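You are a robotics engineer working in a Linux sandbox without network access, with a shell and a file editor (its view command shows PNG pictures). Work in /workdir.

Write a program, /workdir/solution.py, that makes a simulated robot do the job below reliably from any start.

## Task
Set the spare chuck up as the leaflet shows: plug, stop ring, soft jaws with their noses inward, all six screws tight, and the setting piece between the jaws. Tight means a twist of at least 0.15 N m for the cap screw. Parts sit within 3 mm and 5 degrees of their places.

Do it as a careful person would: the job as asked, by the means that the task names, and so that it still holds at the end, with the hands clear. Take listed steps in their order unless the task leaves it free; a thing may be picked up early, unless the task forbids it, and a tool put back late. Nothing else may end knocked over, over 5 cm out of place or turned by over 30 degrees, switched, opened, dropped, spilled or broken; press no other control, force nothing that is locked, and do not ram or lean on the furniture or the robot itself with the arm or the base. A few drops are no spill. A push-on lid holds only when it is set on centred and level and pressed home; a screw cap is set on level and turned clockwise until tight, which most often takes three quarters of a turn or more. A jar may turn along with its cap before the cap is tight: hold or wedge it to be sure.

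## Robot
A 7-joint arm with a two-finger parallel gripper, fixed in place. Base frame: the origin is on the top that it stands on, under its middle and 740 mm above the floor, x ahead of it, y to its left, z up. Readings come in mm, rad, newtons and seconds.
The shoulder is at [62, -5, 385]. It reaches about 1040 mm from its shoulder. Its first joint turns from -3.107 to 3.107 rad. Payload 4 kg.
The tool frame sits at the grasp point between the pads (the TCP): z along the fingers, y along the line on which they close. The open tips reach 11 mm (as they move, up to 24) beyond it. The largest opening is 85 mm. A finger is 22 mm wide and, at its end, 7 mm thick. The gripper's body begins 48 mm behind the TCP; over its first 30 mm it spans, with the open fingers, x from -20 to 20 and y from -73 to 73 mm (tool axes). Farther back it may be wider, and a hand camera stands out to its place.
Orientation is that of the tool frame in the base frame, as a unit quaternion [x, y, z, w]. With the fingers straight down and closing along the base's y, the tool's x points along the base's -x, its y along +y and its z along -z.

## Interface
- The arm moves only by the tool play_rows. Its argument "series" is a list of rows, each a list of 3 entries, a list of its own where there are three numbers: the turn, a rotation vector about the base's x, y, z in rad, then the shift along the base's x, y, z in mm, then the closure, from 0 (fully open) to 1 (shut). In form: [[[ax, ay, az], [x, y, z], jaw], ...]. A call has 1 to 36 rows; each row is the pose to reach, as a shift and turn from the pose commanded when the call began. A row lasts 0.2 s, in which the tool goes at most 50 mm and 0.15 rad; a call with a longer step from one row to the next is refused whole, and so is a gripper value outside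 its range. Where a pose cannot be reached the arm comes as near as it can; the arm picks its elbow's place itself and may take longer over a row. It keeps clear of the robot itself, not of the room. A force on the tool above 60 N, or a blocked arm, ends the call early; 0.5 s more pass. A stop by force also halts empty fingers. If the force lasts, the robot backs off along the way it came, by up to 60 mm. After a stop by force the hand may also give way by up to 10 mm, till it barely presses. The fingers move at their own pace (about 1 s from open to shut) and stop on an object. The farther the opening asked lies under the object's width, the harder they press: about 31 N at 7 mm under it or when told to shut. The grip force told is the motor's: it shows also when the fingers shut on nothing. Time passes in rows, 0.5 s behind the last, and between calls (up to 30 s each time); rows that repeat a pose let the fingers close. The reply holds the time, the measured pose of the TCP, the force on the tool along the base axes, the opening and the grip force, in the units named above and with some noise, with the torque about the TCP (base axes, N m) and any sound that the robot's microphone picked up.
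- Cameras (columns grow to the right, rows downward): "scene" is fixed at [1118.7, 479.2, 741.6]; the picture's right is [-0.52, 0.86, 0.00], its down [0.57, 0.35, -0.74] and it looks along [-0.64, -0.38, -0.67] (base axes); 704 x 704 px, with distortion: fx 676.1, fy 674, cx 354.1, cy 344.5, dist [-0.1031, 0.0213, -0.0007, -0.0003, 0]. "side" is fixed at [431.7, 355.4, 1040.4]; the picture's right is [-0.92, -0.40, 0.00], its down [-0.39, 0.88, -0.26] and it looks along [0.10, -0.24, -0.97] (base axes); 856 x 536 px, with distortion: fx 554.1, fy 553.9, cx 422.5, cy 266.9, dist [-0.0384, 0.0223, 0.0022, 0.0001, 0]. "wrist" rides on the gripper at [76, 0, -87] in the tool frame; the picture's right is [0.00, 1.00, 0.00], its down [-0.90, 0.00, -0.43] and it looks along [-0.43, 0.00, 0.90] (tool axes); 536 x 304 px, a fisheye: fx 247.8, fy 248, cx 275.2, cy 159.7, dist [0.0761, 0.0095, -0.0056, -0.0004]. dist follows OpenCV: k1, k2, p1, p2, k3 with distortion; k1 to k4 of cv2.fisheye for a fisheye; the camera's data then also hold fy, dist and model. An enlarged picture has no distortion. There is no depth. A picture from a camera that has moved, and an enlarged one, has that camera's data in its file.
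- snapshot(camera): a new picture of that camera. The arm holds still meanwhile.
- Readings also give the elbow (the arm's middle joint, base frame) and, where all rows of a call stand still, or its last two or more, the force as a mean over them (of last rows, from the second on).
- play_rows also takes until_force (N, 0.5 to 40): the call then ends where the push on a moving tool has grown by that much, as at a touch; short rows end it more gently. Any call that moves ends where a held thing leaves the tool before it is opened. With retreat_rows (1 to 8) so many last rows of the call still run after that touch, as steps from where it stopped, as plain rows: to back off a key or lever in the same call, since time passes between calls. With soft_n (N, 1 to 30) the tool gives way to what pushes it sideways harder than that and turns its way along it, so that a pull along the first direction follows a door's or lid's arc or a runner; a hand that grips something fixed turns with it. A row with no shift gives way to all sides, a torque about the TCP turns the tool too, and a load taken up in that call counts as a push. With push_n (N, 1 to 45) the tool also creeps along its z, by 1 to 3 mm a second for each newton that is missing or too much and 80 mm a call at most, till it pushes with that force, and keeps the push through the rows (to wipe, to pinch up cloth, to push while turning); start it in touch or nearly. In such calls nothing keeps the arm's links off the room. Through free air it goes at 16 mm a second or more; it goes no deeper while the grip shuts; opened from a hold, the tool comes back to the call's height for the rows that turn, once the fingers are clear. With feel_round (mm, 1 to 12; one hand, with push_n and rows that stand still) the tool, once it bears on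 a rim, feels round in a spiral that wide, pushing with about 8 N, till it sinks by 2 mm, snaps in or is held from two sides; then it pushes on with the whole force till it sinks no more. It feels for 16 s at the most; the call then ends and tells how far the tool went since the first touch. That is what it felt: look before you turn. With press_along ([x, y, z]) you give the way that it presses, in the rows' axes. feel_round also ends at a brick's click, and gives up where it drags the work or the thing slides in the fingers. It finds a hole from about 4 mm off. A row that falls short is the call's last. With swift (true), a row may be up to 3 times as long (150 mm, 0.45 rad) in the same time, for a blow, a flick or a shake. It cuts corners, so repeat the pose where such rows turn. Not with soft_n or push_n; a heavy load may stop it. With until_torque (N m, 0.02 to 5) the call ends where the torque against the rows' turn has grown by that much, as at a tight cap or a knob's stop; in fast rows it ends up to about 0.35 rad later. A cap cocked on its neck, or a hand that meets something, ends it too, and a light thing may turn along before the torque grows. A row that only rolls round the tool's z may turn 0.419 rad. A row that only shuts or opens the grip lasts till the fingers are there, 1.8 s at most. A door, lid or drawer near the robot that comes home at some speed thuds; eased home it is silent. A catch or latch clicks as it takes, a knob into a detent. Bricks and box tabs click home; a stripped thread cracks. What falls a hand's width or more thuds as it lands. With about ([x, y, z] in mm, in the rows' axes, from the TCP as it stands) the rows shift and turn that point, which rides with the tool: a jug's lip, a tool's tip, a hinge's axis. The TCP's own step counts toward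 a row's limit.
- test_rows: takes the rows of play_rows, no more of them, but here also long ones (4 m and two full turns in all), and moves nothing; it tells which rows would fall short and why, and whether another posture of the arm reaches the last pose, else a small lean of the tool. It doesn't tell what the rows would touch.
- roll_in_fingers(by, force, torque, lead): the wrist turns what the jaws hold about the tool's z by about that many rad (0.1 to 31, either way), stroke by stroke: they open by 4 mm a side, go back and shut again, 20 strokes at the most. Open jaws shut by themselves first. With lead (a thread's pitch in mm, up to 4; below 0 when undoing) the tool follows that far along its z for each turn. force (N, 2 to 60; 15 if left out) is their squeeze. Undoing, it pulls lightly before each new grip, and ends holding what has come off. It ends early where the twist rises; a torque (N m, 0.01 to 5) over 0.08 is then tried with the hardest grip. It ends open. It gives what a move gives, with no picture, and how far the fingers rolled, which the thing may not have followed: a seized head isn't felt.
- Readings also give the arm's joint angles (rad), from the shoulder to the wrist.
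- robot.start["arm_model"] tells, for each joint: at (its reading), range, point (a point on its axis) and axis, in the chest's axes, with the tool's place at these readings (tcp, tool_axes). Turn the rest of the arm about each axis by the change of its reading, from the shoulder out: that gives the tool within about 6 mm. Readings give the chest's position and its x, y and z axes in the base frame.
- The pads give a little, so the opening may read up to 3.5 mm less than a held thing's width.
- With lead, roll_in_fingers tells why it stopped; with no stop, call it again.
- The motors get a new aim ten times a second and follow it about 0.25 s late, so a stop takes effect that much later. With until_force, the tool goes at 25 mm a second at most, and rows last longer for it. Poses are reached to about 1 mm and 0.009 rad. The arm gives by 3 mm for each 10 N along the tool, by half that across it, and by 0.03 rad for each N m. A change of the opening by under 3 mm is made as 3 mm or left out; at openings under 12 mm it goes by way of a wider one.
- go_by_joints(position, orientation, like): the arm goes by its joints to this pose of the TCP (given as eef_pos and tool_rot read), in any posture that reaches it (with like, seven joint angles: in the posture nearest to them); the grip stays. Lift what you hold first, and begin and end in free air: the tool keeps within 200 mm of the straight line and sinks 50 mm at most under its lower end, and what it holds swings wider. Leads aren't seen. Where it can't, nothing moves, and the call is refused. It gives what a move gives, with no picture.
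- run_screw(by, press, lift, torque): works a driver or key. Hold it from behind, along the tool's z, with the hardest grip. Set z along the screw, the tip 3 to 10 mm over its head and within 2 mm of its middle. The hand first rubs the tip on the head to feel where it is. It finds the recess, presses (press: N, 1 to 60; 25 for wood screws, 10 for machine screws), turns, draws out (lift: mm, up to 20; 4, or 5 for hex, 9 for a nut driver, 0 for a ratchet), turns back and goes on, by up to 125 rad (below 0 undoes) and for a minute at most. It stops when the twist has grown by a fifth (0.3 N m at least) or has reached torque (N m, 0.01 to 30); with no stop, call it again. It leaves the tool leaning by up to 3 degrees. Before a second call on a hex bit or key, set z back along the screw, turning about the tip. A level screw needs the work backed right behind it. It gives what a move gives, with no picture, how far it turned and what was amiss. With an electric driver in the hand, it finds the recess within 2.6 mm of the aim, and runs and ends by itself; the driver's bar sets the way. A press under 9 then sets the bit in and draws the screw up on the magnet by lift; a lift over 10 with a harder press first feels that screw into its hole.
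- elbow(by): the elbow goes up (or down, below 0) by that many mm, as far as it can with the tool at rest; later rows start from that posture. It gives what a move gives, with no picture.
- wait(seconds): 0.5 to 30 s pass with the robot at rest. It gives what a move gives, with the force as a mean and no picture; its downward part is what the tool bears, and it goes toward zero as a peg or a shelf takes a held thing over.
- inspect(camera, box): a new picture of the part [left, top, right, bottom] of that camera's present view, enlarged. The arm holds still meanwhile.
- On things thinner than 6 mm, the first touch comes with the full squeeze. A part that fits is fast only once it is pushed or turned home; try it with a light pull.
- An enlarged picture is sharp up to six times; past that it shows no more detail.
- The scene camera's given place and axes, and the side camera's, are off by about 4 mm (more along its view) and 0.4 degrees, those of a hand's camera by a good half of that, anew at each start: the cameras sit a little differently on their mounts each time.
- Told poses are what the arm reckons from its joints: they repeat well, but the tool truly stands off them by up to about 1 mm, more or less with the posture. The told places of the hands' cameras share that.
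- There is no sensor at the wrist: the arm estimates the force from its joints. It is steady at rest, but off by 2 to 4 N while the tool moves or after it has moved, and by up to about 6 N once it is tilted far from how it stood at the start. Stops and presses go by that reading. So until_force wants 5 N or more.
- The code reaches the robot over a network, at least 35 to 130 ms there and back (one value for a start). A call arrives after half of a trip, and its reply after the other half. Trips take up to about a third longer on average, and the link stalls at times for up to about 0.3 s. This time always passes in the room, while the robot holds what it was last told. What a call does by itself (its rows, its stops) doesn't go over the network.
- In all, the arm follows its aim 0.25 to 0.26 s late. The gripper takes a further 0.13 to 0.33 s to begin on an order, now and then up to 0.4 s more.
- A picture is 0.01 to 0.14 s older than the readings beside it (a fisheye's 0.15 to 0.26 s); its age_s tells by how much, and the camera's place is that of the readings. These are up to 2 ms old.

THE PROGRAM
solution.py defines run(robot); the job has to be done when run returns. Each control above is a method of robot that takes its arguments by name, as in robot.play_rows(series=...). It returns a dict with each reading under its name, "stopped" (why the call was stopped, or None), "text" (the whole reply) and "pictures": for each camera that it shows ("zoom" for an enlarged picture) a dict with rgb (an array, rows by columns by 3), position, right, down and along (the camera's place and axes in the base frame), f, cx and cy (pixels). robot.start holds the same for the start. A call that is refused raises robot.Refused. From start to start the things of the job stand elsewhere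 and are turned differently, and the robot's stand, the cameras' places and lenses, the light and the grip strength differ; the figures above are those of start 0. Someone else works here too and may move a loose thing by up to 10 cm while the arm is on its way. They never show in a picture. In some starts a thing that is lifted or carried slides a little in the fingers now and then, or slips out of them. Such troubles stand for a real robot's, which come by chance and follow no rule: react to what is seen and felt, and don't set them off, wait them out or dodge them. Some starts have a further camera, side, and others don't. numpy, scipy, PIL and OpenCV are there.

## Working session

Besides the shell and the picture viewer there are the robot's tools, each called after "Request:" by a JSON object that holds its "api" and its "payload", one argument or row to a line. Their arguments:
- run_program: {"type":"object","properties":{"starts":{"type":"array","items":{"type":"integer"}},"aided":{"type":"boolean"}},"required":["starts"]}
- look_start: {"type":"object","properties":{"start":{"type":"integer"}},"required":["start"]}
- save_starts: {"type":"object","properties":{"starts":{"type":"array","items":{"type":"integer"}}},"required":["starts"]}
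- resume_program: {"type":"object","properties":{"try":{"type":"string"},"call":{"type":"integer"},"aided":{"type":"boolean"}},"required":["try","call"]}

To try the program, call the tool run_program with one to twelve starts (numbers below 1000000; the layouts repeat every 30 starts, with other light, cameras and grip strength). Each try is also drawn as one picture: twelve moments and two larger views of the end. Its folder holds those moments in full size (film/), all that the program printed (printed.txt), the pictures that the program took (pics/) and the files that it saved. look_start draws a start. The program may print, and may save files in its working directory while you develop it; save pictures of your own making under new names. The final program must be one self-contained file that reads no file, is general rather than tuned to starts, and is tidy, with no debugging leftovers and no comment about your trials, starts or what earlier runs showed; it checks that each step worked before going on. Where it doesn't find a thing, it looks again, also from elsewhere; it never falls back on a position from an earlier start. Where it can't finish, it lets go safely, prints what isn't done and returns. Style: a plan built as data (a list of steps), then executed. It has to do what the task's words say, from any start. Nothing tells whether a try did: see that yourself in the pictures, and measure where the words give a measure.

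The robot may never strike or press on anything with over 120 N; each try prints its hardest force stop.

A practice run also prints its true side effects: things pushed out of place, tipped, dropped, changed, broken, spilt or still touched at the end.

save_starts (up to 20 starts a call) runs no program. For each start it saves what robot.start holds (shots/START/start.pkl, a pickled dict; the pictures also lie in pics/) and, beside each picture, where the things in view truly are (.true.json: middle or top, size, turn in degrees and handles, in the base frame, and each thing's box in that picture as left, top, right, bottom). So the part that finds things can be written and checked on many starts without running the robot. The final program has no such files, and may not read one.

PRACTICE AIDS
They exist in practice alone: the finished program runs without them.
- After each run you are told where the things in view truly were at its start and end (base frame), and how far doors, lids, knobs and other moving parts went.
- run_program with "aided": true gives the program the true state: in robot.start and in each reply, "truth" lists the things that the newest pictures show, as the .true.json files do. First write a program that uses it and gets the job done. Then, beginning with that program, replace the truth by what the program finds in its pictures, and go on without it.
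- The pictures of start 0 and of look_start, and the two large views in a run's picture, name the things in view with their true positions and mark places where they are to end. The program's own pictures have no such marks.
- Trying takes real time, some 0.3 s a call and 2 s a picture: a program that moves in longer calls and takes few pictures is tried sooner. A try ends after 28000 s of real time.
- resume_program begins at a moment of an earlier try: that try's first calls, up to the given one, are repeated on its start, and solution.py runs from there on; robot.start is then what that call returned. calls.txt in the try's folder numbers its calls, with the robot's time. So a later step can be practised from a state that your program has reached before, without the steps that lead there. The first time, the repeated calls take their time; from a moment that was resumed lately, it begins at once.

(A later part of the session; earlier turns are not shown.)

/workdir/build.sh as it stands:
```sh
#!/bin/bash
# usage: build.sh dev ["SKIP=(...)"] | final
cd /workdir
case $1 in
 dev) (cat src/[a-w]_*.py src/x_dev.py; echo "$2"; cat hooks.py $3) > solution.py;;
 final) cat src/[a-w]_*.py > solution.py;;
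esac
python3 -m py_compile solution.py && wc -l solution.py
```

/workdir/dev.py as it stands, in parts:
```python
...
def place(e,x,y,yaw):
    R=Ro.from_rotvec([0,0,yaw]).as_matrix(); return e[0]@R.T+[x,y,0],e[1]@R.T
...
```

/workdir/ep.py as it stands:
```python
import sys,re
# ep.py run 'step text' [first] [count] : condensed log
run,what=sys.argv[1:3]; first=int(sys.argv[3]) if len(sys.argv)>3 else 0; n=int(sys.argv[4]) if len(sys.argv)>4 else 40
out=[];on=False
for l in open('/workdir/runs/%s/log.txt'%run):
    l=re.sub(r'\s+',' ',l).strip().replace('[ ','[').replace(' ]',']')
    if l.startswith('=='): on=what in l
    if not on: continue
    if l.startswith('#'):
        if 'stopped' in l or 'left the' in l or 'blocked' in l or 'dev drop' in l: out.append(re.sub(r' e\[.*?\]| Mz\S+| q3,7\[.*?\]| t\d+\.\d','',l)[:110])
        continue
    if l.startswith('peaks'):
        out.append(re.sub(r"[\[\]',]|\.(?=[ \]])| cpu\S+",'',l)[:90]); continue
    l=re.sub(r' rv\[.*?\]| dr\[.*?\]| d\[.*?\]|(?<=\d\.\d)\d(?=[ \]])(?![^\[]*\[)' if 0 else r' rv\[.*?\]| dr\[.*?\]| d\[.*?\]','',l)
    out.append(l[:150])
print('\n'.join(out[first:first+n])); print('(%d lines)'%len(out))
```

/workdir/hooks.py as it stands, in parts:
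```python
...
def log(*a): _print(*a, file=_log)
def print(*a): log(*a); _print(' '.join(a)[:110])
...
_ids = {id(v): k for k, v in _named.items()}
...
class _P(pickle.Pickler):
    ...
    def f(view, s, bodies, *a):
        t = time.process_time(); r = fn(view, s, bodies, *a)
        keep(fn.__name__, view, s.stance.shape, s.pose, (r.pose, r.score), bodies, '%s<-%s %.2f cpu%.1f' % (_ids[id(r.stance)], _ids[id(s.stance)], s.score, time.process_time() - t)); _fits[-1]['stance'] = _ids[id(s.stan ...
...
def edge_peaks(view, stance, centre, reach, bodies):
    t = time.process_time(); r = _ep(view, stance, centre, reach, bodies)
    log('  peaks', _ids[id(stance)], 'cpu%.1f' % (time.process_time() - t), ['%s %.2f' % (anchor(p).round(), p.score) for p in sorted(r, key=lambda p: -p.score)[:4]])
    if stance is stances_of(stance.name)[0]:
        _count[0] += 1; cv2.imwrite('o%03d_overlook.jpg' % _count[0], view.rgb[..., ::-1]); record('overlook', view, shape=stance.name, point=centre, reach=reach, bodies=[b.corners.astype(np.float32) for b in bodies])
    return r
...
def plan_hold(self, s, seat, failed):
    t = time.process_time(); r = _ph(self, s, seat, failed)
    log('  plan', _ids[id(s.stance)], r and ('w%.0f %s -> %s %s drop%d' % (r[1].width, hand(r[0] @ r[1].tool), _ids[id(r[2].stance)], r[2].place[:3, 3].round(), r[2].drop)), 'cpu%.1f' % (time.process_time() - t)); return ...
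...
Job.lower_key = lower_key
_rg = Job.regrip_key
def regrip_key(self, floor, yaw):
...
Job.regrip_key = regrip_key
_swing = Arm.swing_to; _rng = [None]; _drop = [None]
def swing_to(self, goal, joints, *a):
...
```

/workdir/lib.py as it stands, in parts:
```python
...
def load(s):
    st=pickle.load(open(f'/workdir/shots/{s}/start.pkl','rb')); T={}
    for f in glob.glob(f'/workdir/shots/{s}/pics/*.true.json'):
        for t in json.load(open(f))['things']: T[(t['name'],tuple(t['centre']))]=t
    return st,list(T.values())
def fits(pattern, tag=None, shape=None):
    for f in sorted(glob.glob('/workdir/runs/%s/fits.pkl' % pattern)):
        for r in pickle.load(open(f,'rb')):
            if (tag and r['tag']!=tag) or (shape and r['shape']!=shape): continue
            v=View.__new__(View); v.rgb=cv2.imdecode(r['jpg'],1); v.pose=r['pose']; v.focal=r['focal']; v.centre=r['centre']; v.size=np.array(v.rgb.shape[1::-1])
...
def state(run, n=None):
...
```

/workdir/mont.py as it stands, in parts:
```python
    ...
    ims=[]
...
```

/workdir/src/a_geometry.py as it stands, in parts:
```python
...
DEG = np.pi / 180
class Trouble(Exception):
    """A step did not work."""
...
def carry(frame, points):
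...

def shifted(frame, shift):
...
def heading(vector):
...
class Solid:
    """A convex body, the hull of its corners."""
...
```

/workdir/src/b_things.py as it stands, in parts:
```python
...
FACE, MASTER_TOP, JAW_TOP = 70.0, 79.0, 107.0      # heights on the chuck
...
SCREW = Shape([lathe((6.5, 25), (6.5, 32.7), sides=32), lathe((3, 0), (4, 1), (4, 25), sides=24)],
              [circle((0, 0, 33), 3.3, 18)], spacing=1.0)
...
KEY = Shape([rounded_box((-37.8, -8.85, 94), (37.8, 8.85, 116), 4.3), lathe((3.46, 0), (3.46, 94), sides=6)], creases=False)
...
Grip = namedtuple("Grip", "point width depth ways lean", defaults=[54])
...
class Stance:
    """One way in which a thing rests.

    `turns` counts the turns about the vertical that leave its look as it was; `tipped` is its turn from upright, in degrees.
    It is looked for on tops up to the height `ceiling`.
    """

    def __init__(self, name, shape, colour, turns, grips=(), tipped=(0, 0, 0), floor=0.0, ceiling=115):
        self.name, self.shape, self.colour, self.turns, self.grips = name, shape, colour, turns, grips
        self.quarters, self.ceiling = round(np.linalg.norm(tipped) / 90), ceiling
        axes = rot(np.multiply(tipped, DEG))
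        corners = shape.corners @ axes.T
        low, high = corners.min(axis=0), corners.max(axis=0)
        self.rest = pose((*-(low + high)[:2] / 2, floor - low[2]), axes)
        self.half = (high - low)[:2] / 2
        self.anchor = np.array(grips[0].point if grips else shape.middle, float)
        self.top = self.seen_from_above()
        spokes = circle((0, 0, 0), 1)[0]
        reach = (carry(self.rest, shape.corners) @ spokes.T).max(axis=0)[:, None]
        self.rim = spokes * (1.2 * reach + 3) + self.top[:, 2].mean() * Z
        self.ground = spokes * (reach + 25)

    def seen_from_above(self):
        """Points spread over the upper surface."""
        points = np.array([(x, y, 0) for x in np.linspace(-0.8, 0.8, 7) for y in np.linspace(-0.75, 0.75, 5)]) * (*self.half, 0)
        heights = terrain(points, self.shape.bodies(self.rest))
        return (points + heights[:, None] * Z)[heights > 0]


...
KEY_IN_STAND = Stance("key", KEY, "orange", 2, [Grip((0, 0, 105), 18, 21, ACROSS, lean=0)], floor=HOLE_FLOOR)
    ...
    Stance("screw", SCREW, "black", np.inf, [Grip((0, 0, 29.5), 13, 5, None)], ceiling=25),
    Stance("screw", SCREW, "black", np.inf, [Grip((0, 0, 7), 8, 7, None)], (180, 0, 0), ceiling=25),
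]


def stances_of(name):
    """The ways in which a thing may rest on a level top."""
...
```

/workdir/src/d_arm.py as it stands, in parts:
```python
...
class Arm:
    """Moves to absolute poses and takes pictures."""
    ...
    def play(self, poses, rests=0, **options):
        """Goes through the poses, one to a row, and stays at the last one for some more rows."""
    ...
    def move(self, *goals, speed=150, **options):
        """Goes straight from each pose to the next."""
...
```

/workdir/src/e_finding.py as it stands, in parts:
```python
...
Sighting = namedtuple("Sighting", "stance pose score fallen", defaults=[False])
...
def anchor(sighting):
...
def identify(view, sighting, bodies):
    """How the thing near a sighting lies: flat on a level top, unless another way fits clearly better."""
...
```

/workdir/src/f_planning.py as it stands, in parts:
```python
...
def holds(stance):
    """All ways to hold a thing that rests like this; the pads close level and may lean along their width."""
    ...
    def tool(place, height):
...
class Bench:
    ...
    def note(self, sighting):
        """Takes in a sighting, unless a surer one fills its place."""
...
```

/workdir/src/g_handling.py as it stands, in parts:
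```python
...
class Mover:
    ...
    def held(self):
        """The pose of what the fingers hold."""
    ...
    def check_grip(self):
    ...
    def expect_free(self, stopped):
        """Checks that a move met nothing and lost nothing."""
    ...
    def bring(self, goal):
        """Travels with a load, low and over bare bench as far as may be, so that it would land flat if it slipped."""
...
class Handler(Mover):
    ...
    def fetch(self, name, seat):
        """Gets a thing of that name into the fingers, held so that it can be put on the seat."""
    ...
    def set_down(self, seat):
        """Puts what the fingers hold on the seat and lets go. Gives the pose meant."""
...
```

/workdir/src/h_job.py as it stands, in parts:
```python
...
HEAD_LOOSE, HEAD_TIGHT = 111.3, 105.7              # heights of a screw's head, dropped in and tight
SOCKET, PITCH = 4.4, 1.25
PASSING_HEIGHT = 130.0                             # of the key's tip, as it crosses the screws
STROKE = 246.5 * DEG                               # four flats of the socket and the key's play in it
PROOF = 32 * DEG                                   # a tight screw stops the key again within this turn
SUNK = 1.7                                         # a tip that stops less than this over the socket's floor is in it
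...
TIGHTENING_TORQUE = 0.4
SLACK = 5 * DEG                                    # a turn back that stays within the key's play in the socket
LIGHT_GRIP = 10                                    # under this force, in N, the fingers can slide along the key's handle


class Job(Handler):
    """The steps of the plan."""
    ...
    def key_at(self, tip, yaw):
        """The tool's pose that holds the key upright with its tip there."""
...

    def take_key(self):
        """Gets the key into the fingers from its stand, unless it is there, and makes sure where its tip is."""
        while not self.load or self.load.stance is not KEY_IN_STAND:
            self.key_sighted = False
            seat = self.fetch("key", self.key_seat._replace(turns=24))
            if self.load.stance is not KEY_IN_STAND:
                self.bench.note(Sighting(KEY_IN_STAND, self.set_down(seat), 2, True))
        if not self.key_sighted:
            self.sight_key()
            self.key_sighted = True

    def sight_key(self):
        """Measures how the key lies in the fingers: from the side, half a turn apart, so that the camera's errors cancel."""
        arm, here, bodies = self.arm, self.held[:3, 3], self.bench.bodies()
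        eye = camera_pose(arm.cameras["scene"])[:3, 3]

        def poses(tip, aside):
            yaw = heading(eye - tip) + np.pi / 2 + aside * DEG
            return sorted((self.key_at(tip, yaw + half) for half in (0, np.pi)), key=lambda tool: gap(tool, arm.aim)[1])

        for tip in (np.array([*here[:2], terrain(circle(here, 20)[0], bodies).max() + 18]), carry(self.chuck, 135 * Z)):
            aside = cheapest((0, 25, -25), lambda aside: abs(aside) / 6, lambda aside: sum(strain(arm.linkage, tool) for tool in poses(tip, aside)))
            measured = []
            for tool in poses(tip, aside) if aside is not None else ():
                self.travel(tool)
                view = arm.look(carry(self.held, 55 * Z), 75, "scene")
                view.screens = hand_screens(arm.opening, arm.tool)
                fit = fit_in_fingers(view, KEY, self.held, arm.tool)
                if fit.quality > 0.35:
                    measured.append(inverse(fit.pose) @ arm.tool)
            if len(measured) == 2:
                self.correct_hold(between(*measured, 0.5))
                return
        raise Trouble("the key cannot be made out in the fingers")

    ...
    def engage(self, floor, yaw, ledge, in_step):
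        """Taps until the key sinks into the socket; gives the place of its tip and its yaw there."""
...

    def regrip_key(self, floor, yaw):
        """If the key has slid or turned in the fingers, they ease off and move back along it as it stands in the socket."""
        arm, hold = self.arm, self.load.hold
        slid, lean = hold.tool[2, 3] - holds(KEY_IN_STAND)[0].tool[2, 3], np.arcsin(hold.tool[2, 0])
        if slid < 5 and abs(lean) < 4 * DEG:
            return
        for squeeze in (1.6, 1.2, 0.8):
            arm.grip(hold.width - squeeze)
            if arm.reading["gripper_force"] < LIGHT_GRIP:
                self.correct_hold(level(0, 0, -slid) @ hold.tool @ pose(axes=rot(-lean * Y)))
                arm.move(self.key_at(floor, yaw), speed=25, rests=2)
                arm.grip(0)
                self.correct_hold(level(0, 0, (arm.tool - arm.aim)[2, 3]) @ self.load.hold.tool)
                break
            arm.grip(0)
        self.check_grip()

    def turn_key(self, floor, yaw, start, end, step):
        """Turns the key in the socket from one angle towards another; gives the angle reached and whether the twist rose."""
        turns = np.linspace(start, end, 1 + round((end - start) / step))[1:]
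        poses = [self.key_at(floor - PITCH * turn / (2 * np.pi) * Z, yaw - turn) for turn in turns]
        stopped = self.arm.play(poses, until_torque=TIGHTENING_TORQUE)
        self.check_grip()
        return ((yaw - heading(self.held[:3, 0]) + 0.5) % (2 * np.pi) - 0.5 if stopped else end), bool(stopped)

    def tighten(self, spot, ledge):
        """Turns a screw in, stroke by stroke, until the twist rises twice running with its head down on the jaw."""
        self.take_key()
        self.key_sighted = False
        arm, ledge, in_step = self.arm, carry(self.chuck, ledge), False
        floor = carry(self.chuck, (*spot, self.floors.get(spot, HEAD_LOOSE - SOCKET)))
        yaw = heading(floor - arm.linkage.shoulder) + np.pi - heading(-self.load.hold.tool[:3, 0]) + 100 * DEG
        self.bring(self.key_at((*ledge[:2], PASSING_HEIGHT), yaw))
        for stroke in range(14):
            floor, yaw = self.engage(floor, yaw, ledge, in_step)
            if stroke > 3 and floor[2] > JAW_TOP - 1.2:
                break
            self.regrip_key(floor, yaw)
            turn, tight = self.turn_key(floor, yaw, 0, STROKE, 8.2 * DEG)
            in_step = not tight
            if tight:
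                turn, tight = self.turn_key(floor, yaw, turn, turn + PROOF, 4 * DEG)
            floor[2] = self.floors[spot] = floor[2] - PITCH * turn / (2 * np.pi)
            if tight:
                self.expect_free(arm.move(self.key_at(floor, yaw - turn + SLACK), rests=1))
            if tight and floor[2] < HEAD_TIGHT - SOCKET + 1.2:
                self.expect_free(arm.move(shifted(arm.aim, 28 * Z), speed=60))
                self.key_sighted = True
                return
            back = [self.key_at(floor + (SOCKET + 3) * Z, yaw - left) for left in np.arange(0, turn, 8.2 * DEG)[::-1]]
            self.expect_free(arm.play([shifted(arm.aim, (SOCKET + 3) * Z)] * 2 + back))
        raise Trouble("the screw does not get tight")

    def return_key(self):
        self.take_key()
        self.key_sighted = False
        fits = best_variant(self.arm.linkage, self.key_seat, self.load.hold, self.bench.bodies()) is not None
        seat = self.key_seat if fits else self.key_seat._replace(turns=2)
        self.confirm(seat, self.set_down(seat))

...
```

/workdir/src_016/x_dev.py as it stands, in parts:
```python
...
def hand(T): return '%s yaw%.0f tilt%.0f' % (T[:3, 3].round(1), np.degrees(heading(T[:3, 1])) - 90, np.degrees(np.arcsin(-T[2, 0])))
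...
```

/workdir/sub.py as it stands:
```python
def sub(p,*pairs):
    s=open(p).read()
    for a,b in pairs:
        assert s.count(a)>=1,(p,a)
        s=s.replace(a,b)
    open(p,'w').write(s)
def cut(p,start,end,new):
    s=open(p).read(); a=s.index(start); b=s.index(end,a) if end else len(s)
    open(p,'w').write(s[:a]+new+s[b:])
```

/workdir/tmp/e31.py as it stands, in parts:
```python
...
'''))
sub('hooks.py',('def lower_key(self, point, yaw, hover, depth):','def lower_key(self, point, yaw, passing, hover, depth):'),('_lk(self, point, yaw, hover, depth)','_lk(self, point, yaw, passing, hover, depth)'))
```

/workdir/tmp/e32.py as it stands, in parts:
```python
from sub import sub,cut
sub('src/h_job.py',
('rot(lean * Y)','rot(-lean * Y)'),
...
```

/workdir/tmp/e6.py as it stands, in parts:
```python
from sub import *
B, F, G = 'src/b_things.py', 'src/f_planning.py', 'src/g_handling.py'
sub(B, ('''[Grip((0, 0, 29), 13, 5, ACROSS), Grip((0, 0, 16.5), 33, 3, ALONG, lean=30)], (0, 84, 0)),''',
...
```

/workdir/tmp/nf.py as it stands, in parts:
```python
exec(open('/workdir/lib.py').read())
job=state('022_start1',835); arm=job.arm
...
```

```bash
cd /workdir && ls runs/024_start3/ | grep -v "state\|^o0" ; python3 ep.py 024_start3 'tighten screw 5' 20 200 | grep -v "level_fit\|touch_off\|tap " | cut -c1-140 | head -40
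```

```text
calls.txt
film
film.png
fits.pkl
log.txt
o100_level_fit_KEY.jpg
o101_leaning_fit_KEY.jpg
o102_level_fit_KEY.jpg
o103_leaning_fit_KEY.jpg
o104_overlook.jpg
o105_overlook.jpg
o106_overlook.jpg
o107_overlook.jpg
o108_level_fit_KEY.jpg
o109_leaning_fit_KEY.jpg
o110_level_fit_KEY.jpg
o111_leaning_fit_KEY.jpg
o112_overlook.jpg
o113_overlook.jpg
o114_overlook.jpg
o115_level_fit_KEY.jpg
o116_leaning_fit_KEY.jpg
o117_search_KEY.jpg
o118_overlook.jpg
o119_search_KEY.jpg
o120_overlook.jpg
o121_level_fit_KEY.jpg
o122_leaning_fit_KEY.jpg
o123_overlook.jpg
o124_overlook.jpg
o125_overlook.jpg
o126_level_fit_KEY.jpg
o127_leaning_fit_KEY.jpg
o128_level_fit_KEY.jpg
o129_leaning_fit_KEY.jpg
o130_overlook.jpg
o131_overlook.jpg
o132_overlook.jpg
o133_overlook.jpg
o134_level_fit_KEY.jpg
o135_leaning_fit_KEY.jpg
o136_level_fit_KEY.jpg
o137_leaning_fit_KEY.jpg
o138_overlook.jpg
o139_overlook.jpg
o140_overlook.jpg
o141_level_fit_KEY.jpg
o142_leaning_fit_KEY.jpg
o143_search_KEY.jpg
o144_overlook.jpg
o145_search_KEY.jpg
o146_overlook.jpg
o147_level_fit_KEY.jpg
o148_leaning_fit_KEY.jpg
o149_overlook.jpg
o150_overlook.jpg
o151_overlook.jpg
o152_level_fit_KEY.jpg
o153_leaning_fit_KEY.jpg
o154_level_fit_KEY.jpg
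o155_leaning_fit_KEY.jpg
o156_overlook.jpg
o157_overlook.jpg
o158_overlook.jpg
o159_overlook.jpg
o160_level_fit_KEY.jpg
o161_leaning_fit_KEY.jpg
o162_level_fit_KEY.jpg
o163_leaning_fit_KEY.jpg
o164_overlook.jpg
o165_overlook.jpg
o166_overlook.jpg
o167_level_fit_KEY.jpg
o168_leaning_fit_KEY.jpg
o169_search_KEY.jpg
o170_overlook.jpg
o171_search_KEY.jpg
o172_overlook.jpg
o173_level_fit_KEY.jpg
o174_leaning_fit_KEY.jpg
o175_overlook.jpg
o176_overlook.jpg
o177_overlook.jpg
o178_level_fit_KEY.jpg
o179_leaning_fit_KEY.jpg
o180_level_fit_KEY.jpg
o181_leaning_fit_KEY.jpg
o182_overlook.jpg
o183_overlook.jpg
o184_overlook.jpg
o185_overlook.jpg
o186_level_fit_KEY.jpg
o187_leaning_fit_KEY.jpg
o188_level_fit_KEY.jpg
o189_leaning_fit_KEY.jpg
o190_overlook.jpg
o191_overlook.jpg
o192_overlook.jpg
o193_level_fit_KEY.jpg
o194_leaning_fit_KEY.jpg
o195_search_KEY.jpg
o196_overlook.jpg
o197_search_KEY.jpg
o198_overlook.jpg
o199_level_fit_KEY.jpg
o200_leaning_fit_KEY.jpg
o201_overlook.jpg
o202_overlook.jpg
o203_overlook.jpg
o204_level_fit_KEY.jpg
o205_leaning_fit_KEY.jpg
o206_level_fit_KEY.jpg
o207_leaning_fit_KEY.jpg
o208_overlook.jpg
o209_overlook.jpg
o210_overlook.jpg
o211_overlook.jpg
o212_level_fit_KEY.jpg
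o213_leaning_fit_KEY.jpg
o214_level_fit_KEY.jpg
o215_leaning_fit_KEY.jpg
o216_overlook.jpg
o217_overlook.jpg
pics
printed.txt
solution.py
#571 play5 [446.8 -100.3 222.3] yaw-117 tilt0 F[1.9, 0.8, 0.1] w18.0 g42 stopped in row 5: the force on the to
#573 play5 [442.2 -97.9 219.9] yaw-96 tilt0 F[1.9, 2.3, 3.1] w18.0 g42 stopped in row 5: the force on the tool
#577 play5 [442. -98.1 220.] yaw-97 tilt-0 F[1.5, 1.5, 0.4] w18.0 g42 stopped in row 5: the force on the tool 
#581 play5 [442.2 -98.2 220.4] yaw-97 tilt0 F[1.1, 1.4, 1.5] w18.0 g41 stopped in row 5: the force on the tool
#585 play5 [442. -99.1 221.4] yaw-97 tilt0 F[2.4, 3.2, 2.4] w18.0 g41 stopped in row 5: the force on the tool 
#587 play12 [480.9 -120. 183.] yaw-97 tilt0 F[0.4, 1.8, 3.7] w18.0 g42 stopped in row 10: the force on the too
#590 play5 [442.5 -98.5 221.] yaw-97 tilt0 F[1.1, 0.7, 1.4] w18.0 g42 stopped in row 5: the force on the tool 
Trying to tighten screw 5: the screw does not get tight.
== tighten screw 5 (call 590, t 1345, wall 1004)
o006 sight_key KEY q0.87 at [439.71 -114.7 127.29]
o007 sight_key KEY q0.78 at [442.42 -112.63 127.03]
#600 play12 [477.7 -145.2 183.3] yaw-97 tilt-14 F[0.7, 0.3, 3.3] w18.0 g42 stopped in row 10: the force on the
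#603 play5 [438.3 -124.3 221.] yaw-97 tilt-14 F[0.9, 1.0, 1.2] w18.0 g42 stopped in row 5: the force on the to
Trying to tighten screw 5: the key slipped out of the fingers.
== tighten screw 5 (call 609, t 1390, wall 1038)
peaks TOPPLED10 467 27 9 0.45 467 24 9 0.42 476 48 9 0.33 461 -9 78 0.32
o010 leaning_fit KEY q0.00 at [460.83 74.54 63.45] TOPPLED10<-TOPPLED10 0.45 cpu5.8
o012 leaning_fit KEY q0.31 at [457.55 88.59 100.08] TOPPLED10<-TOPPLED10 0.32 cpu5.7
o014 leaning_fit KEY q0.49 at [456.04 -7.91 129.35] TOPPLED10<-TOPPLED10 0.33 cpu5.1
plan TOPPLED10 None cpu0.0
push None cpu0.5
plan TOPPLED10 None cpu0.0
push None cpu0.5
plan TOPPLED10 None cpu0.0
push None cpu0.5
plan TOPPLED10 None cpu0.0
o015 search KEY q0.07 at [674.88 -48.64 6.]
peaks TOPPLED10 
o017 search KEY q0.22 at [678.46 -48.64 6.]
peaks TOPPLED10 457 73 12 0.26 460 76 18 0.25 472 34 52 0.21
o020 leaning_fit KEY q0.23 at [586.54 59.16 27.68] TOPPLED10<-TOPPLED10 0.25 cpu4.6
peaks TOPPLED10 
peaks TOPPLED10 
peaks TOPPLED10 467 -3 19 0.39 464 18 47 0.36 467 63 68 0.34 461 21 84 0.26
o025 leaning_fit KEY q0.00 at [394.84 -45.29 122.33] TOPPLED10<-TOPPLED10 0.39 cpu4.9
o027 leaning_fit KEY q0.40 at [452.97 45. 173.19] TOPPLED10<-TOPPLED10 0.19 cpu4.9
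peaks TOPPLED10 
peaks TOPPLED10 465 -41 116 0.19
peaks TOPPLED10 456 17 45 0.35 462 -7 19 0.35 456 47 59 0.27
o032 leaning_fit KEY q0.09 at [371.86 -107.25 13.01] TOPPLED10<-TOPPLED10 0.35 cpu4.8
```

```bash
cd /workdir && python3 mont.py tmp/m.jpg 4 380 runs/024_start3/o008* runs/024_start3/o01[0-4]_leaning* runs/024_start3/o02[3-7]_{overlook,leaning}* 2>/dev/null || (ls runs/024_start3/o0[0-2]*; cat mont.py)
```

```text
(no output)
```

View /workdir/tmp/m.jpg

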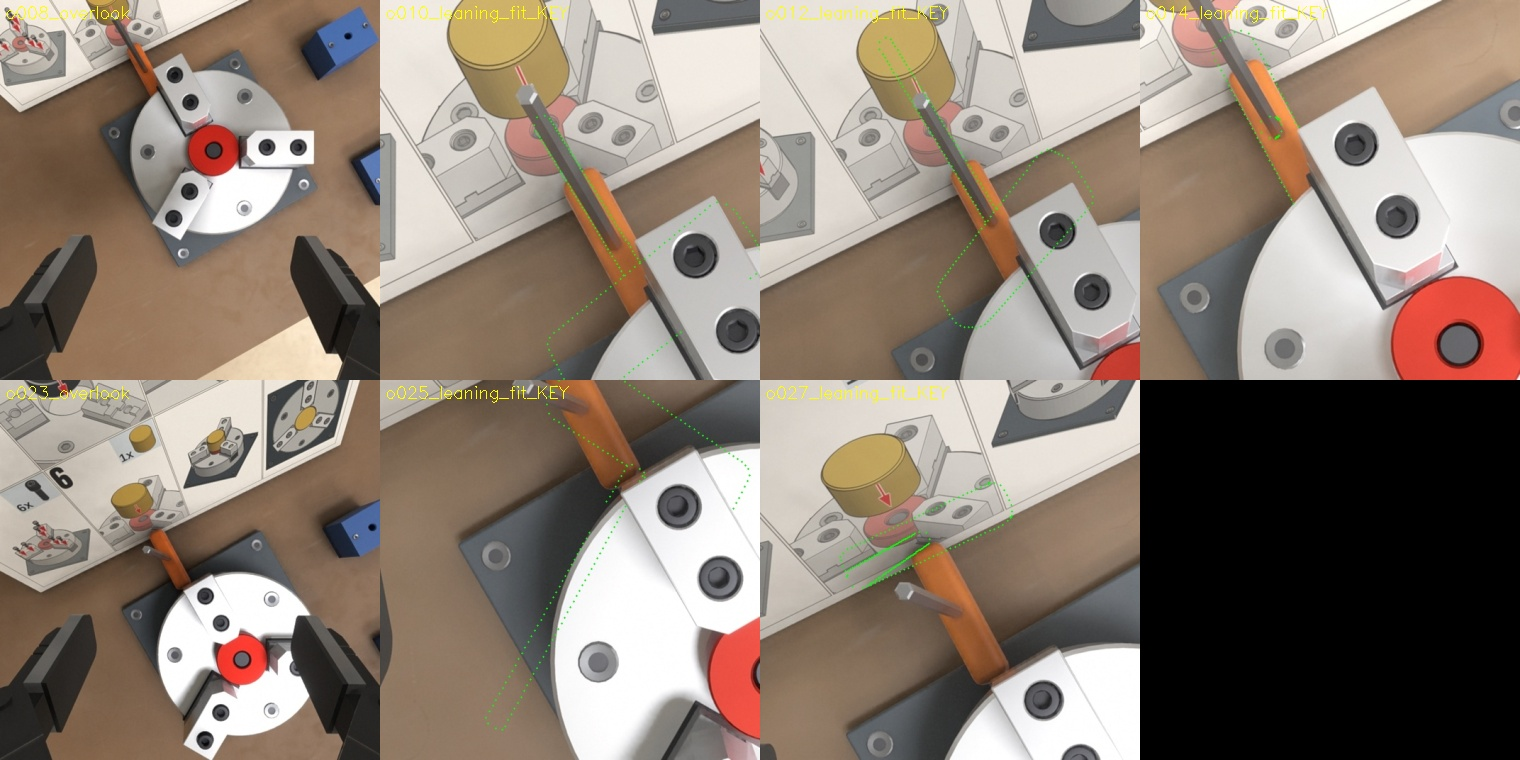

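```bash
cd /workdir && cat > tmp/e33.py <<'EOF'
from sub import sub,cut
sub('src/h_job.py',
('''LIGHT_GRIP = 10                                    # under this force, in N, the fingers can slide along the key's handle
''','''MOST_SLIDE = 9.0                                   # a key that has slid further in the fingers is taken anew
'''))
cut('src/h_job.py','    def take_key(self','    def sight_key(self','''    def stow_key(self, seat):
        """Puts the key in its stand, to be taken anew."""
        self.key_sighted = False
        self.bench.note(Sighting(KEY_IN_STAND, self.set_down(seat), 2))

    def take_key(self):
        """Gets the key into the fingers from its stand, unless it is there, and makes sure where its tip is."""
        while not self.load or self.load.stance is not KEY_IN_STAND:
            self.key_sighted = False
            seat = self.fetch("key", self.key_seat._replace(turns=24))
            if self.load.stance is not KEY_IN_STAND:
                self.stow_key(seat)
        if not self.key_sighted:
            self.sight_key()
            self.key_sighted, self.tried = True, []

''')
cut('src/h_job.py','    def regrip_key(self','    def turn_key(self','')
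cut('src/h_job.py','    def tighten(self','    def return_key(self','''    def drive(self, spot, ledge):
        """Turns a screw in, stroke by stroke, until it is tight or the key has slid too far; tells whether it is tight.

        It is tight when the twist rises twice running with its head down on the jaw.
        """
        arm, in_step, self.key_sighted = self.arm, False, False
        floor = carry(self.chuck, (*spot, self.floors.get(spot, HEAD_LOOSE - SOCKET)))
        yaw = heading(floor - arm.linkage.shoulder) + np.pi - heading(-self.load.hold.tool[:3, 0]) + 100 * DEG
        self.bring(self.key_at((*ledge[:2], PASSING_HEIGHT), yaw))
        for stroke in range(14):
            floor, yaw = self.engage(floor, yaw, ledge, in_step)
            if stroke > 3 and floor[2] > JAW_TOP - 1.2:
                break
            turn, stiff = self.turn_key(floor, yaw, 0, STROKE, 8.2 * DEG)
            in_step = not stiff
            if stiff:
                turn, stiff = self.turn_key(floor, yaw, turn, turn + PROOF, 4 * DEG)
            floor[2] = self.floors[spot] = floor[2] - PITCH * turn / (2 * np.pi)
            tight = stiff and floor[2] < HEAD_TIGHT - SOCKET + 1.2
            eased = [self.key_at(floor, yaw - turn + SLACK)] * 2 * stiff
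            if tight or self.load.hold.tool[2, 3] - holds(KEY_IN_STAND)[0].tool[2, 3] > MOST_SLIDE:
                self.expect_free(arm.move(*eased, self.key_at((*floor[:2], PASSING_HEIGHT), yaw - turn + SLACK * stiff), speed=60))
                self.key_sighted = True
                return tight
            back = [self.key_at(floor + (SOCKET + 3) * Z, yaw - left) for left in np.arange(0, turn - SLACK * stiff, 8.2 * DEG)[::-1]]
            self.expect_free(arm.play(eased + [self.key_at(floor + (SOCKET + 3) * Z, yaw - turn + SLACK * stiff)] * 2 + back))
        raise Trouble("the screw does not get tight")

    def tighten(self, spot, ledge):
        for _ in range(8):
            self.take_key()
            if self.drive(spot, carry(self.chuck, ledge)):
                return
            self.stow_key(self.key_seat._replace(turns=24))
        raise Trouble("the key keeps sliding in the fingers")

''')
EOF
PYTHONPATH=$PYTHONPATH:/workdir python3 tmp/e33.py; sed -n '/def drive/,/def return_key/p' src/h_job.py | head -5
```

```text
    def drive(self, spot, ledge):
        """Turns a screw in, stroke by stroke, until it is tight or the key has slid too far; tells whether it is tight.

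        It is tight when the twist rises twice running with its head down on the jaw.
        """
```

```bash
cd /workdir && cat > tmp/e34.py <<'EOF'
from sub import sub,cut
cut('src/h_job.py','    def turn_key(self','    def tighten(self','''    def turn_key(self, floor, yaw, start, end, step):
        """Turns the key in the socket from one angle towards another; gives the angle reached and whether the twist rose."""
        def at(turn):
            return self.key_at(floor - PITCH * turn / (2 * np.pi) * Z, yaw - turn)

        turns = np.linspace(start, end, 1 + round((end - start) / step))[1:]
        stopped = self.arm.play([at(turn) for turn in turns], until_torque=TIGHTENING_TORQUE)
        self.check_grip()
        if stopped:
            end = (yaw - heading(self.held[:3, 0]) + 0.5) % (2 * np.pi) - 0.5 - SLACK
            self.expect_free(self.arm.move(at(end), rests=1))
        return end, bool(stopped)

    def drive(self, spot, ledge):
        """Turns a screw in, stroke by stroke, until it is tight or the key has slid too far; tells whether it is tight.

        It is tight when the twist rises twice running with its head down on the jaw.
        """
        arm, in_step, self.key_sighted = self.arm, False, False
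        floor = carry(self.chuck, (*spot, self.floors.get(spot, HEAD_LOOSE - SOCKET)))
        yaw = heading(floor - arm.linkage.shoulder) + np.pi - heading(-self.load.hold.tool[:3, 0]) + 100 * DEG
        self.bring(self.key_at((*ledge[:2], PASSING_HEIGHT), yaw))
        for stroke in range(14):
            floor, yaw = self.engage(floor, yaw, ledge, in_step)
            if stroke > 3 and floor[2] > JAW_TOP - 1.2:
                break
            turn, stiff = self.turn_key(floor, yaw, 0, STROKE, 8.2 * DEG)
            in_step = not stiff
            if stiff:
                turn, stiff = self.turn_key(floor, yaw, turn, turn + PROOF, 4 * DEG)
            floor[2] = self.floors[spot] = floor[2] - PITCH * turn / (2 * np.pi)
            tight = stiff and floor[2] < HEAD_TIGHT - SOCKET + 1.2
            if tight or (self.load.hold.tool - holds(KEY_IN_STAND)[0].tool)[2, 3] > MOST_SLIDE:
                self.expect_free(arm.move(shifted(arm.aim, 28 * Z), speed=60))
                self.key_sighted = True
                return tight
            back = [self.key_at(floor + (SOCKET + 3) * Z, yaw - left) for left in np.arange(0, turn, 8.2 * DEG)[::-1]]
            self.expect_free(arm.play([shifted(arm.aim, (SOCKET + 3) * Z)] * 2 + back))
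        raise Trouble("the screw does not get tight")

''')
sub('src/h_job.py',('PROOF = 32 * DEG  ','PROOF = 36 * DEG  '))
sub('src/b_things.py',
('''    It is looked for on tops up to the height `ceiling`.
''','''    It is looked for on tops up to the height `ceiling`, by the colour at its `anchor`, which is mostly where it is gripped.
'''),
('floor=0.0, ceiling=115):','floor=0.0, ceiling=115, anchor=None):'),
('np.array(grips[0].point if grips else shape.middle, float)','np.array(anchor or (grips[0].point if grips else shape.middle), float)'),
('''    Stance("screw", SCREW, "black", np.inf, [Grip((0, 0, 7), 8, 7, None)], (180, 0, 0), ceiling=25),
''','''    Stance("screw", SCREW, "black", np.inf, [Grip((0, 0, 7), 8, 7, None)], (180, 0, 0), ceiling=25),
    Stance("key", KEY, "orange", 2, [Grip((0, 0, 22), 6.5, 10, None)], (180, 0, 0), ceiling=25, anchor=(0, 0, 105)),
'''))
s=open('hooks.py').read()
a=s.index('_rg = Job.regrip_key'); b=s.index('_swing = Arm.swing_to')
s=s[:a]+"_sk = Job.stow_key\ndef stow_key(self, seat):\n    log('  regrip z%.1f' % self.load.hold.tool[2, 3]); _sk(self, seat)\nJob.stow_key = stow_key\n"+s[b:]
open('hooks.py','w').write(s)
EOF
PYTHONPATH=$PYTHONPATH:/workdir python3 tmp/e34.py; cat > tmp/ku.py <<'EOF'
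exec(open('/workdir/lib.py').read())
import time
recs=list(fits('024_start3'))
wide=[(v,r) for v,r in recs if r['tag']=='overlook'][0]
v,r=wide; bodies=[Solid(b) for b in r['bodies']]
peaks=[p for s in stances_of('key') for p in edge_peaks(v,s,r['point'],r['reach'],bodies)]
peaks.sort(key=lambda p:-p.score)
for p in peaks[:6]: print(_ids[id(p.stance)],anchor(p).round(),round(p.score,2))
ims=[]
for v,r in [(v,r) for v,r in recs if r['tag']=='leaning_fit'][:3]:
    t=time.time(); f=identify(v,peaks[0],bodies); print(_ids[id(f.stance)],anchor(f).round(),carry(f.pose,KEY.middle).round(),round(f.score,2),time.time()-t)
job=state('024_start3',609)
job.bench.loose=[s for s in job.bench.loose if s.stance.name!='key']
t=time.time();p=job.plan_hold(f,job.key_seat._replace(turns=24),[]);print(p and (hand(p[0]@p[1].tool),_ids[id(p[2].stance)],p[2].place[:3,3].round(),p[2].drop),time.time()-t)
EOF
python3 tmp/ku.py
```

```text
TOPPLED13 [465.  41.  11.] 0.54
TOPPLED13 [465.  23.  11.] 0.49
TOPPLED10 [467.  27.   9.] 0.45
TOPPLED10 [467.  24.   9.] 0.42
TOPPLED10 [476.  48.   9.] 0.33
TOPPLED10 [461.  -9.  78.] 0.32
TOPPLED13 [465.  41.  28.] [462.  66.  67.] 0.43 6.2404375076293945
TOPPLED13 [465.  49.  27.] [464.  32.  70.] 0.3 6.112426996231079
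TOPPLED13 [465.  36.  18.] [466.  41.  65.] 0.44 6.667078495025635
('[476.2  45.6 116.6] yaw-182 tilt39', 'TOPPLED10', array([ 260., -154.,    4.]), 12) 34.16697549819946
```

```bash
cd /workdir; ./build.sh dev
```

```text
2067 solution.py
```

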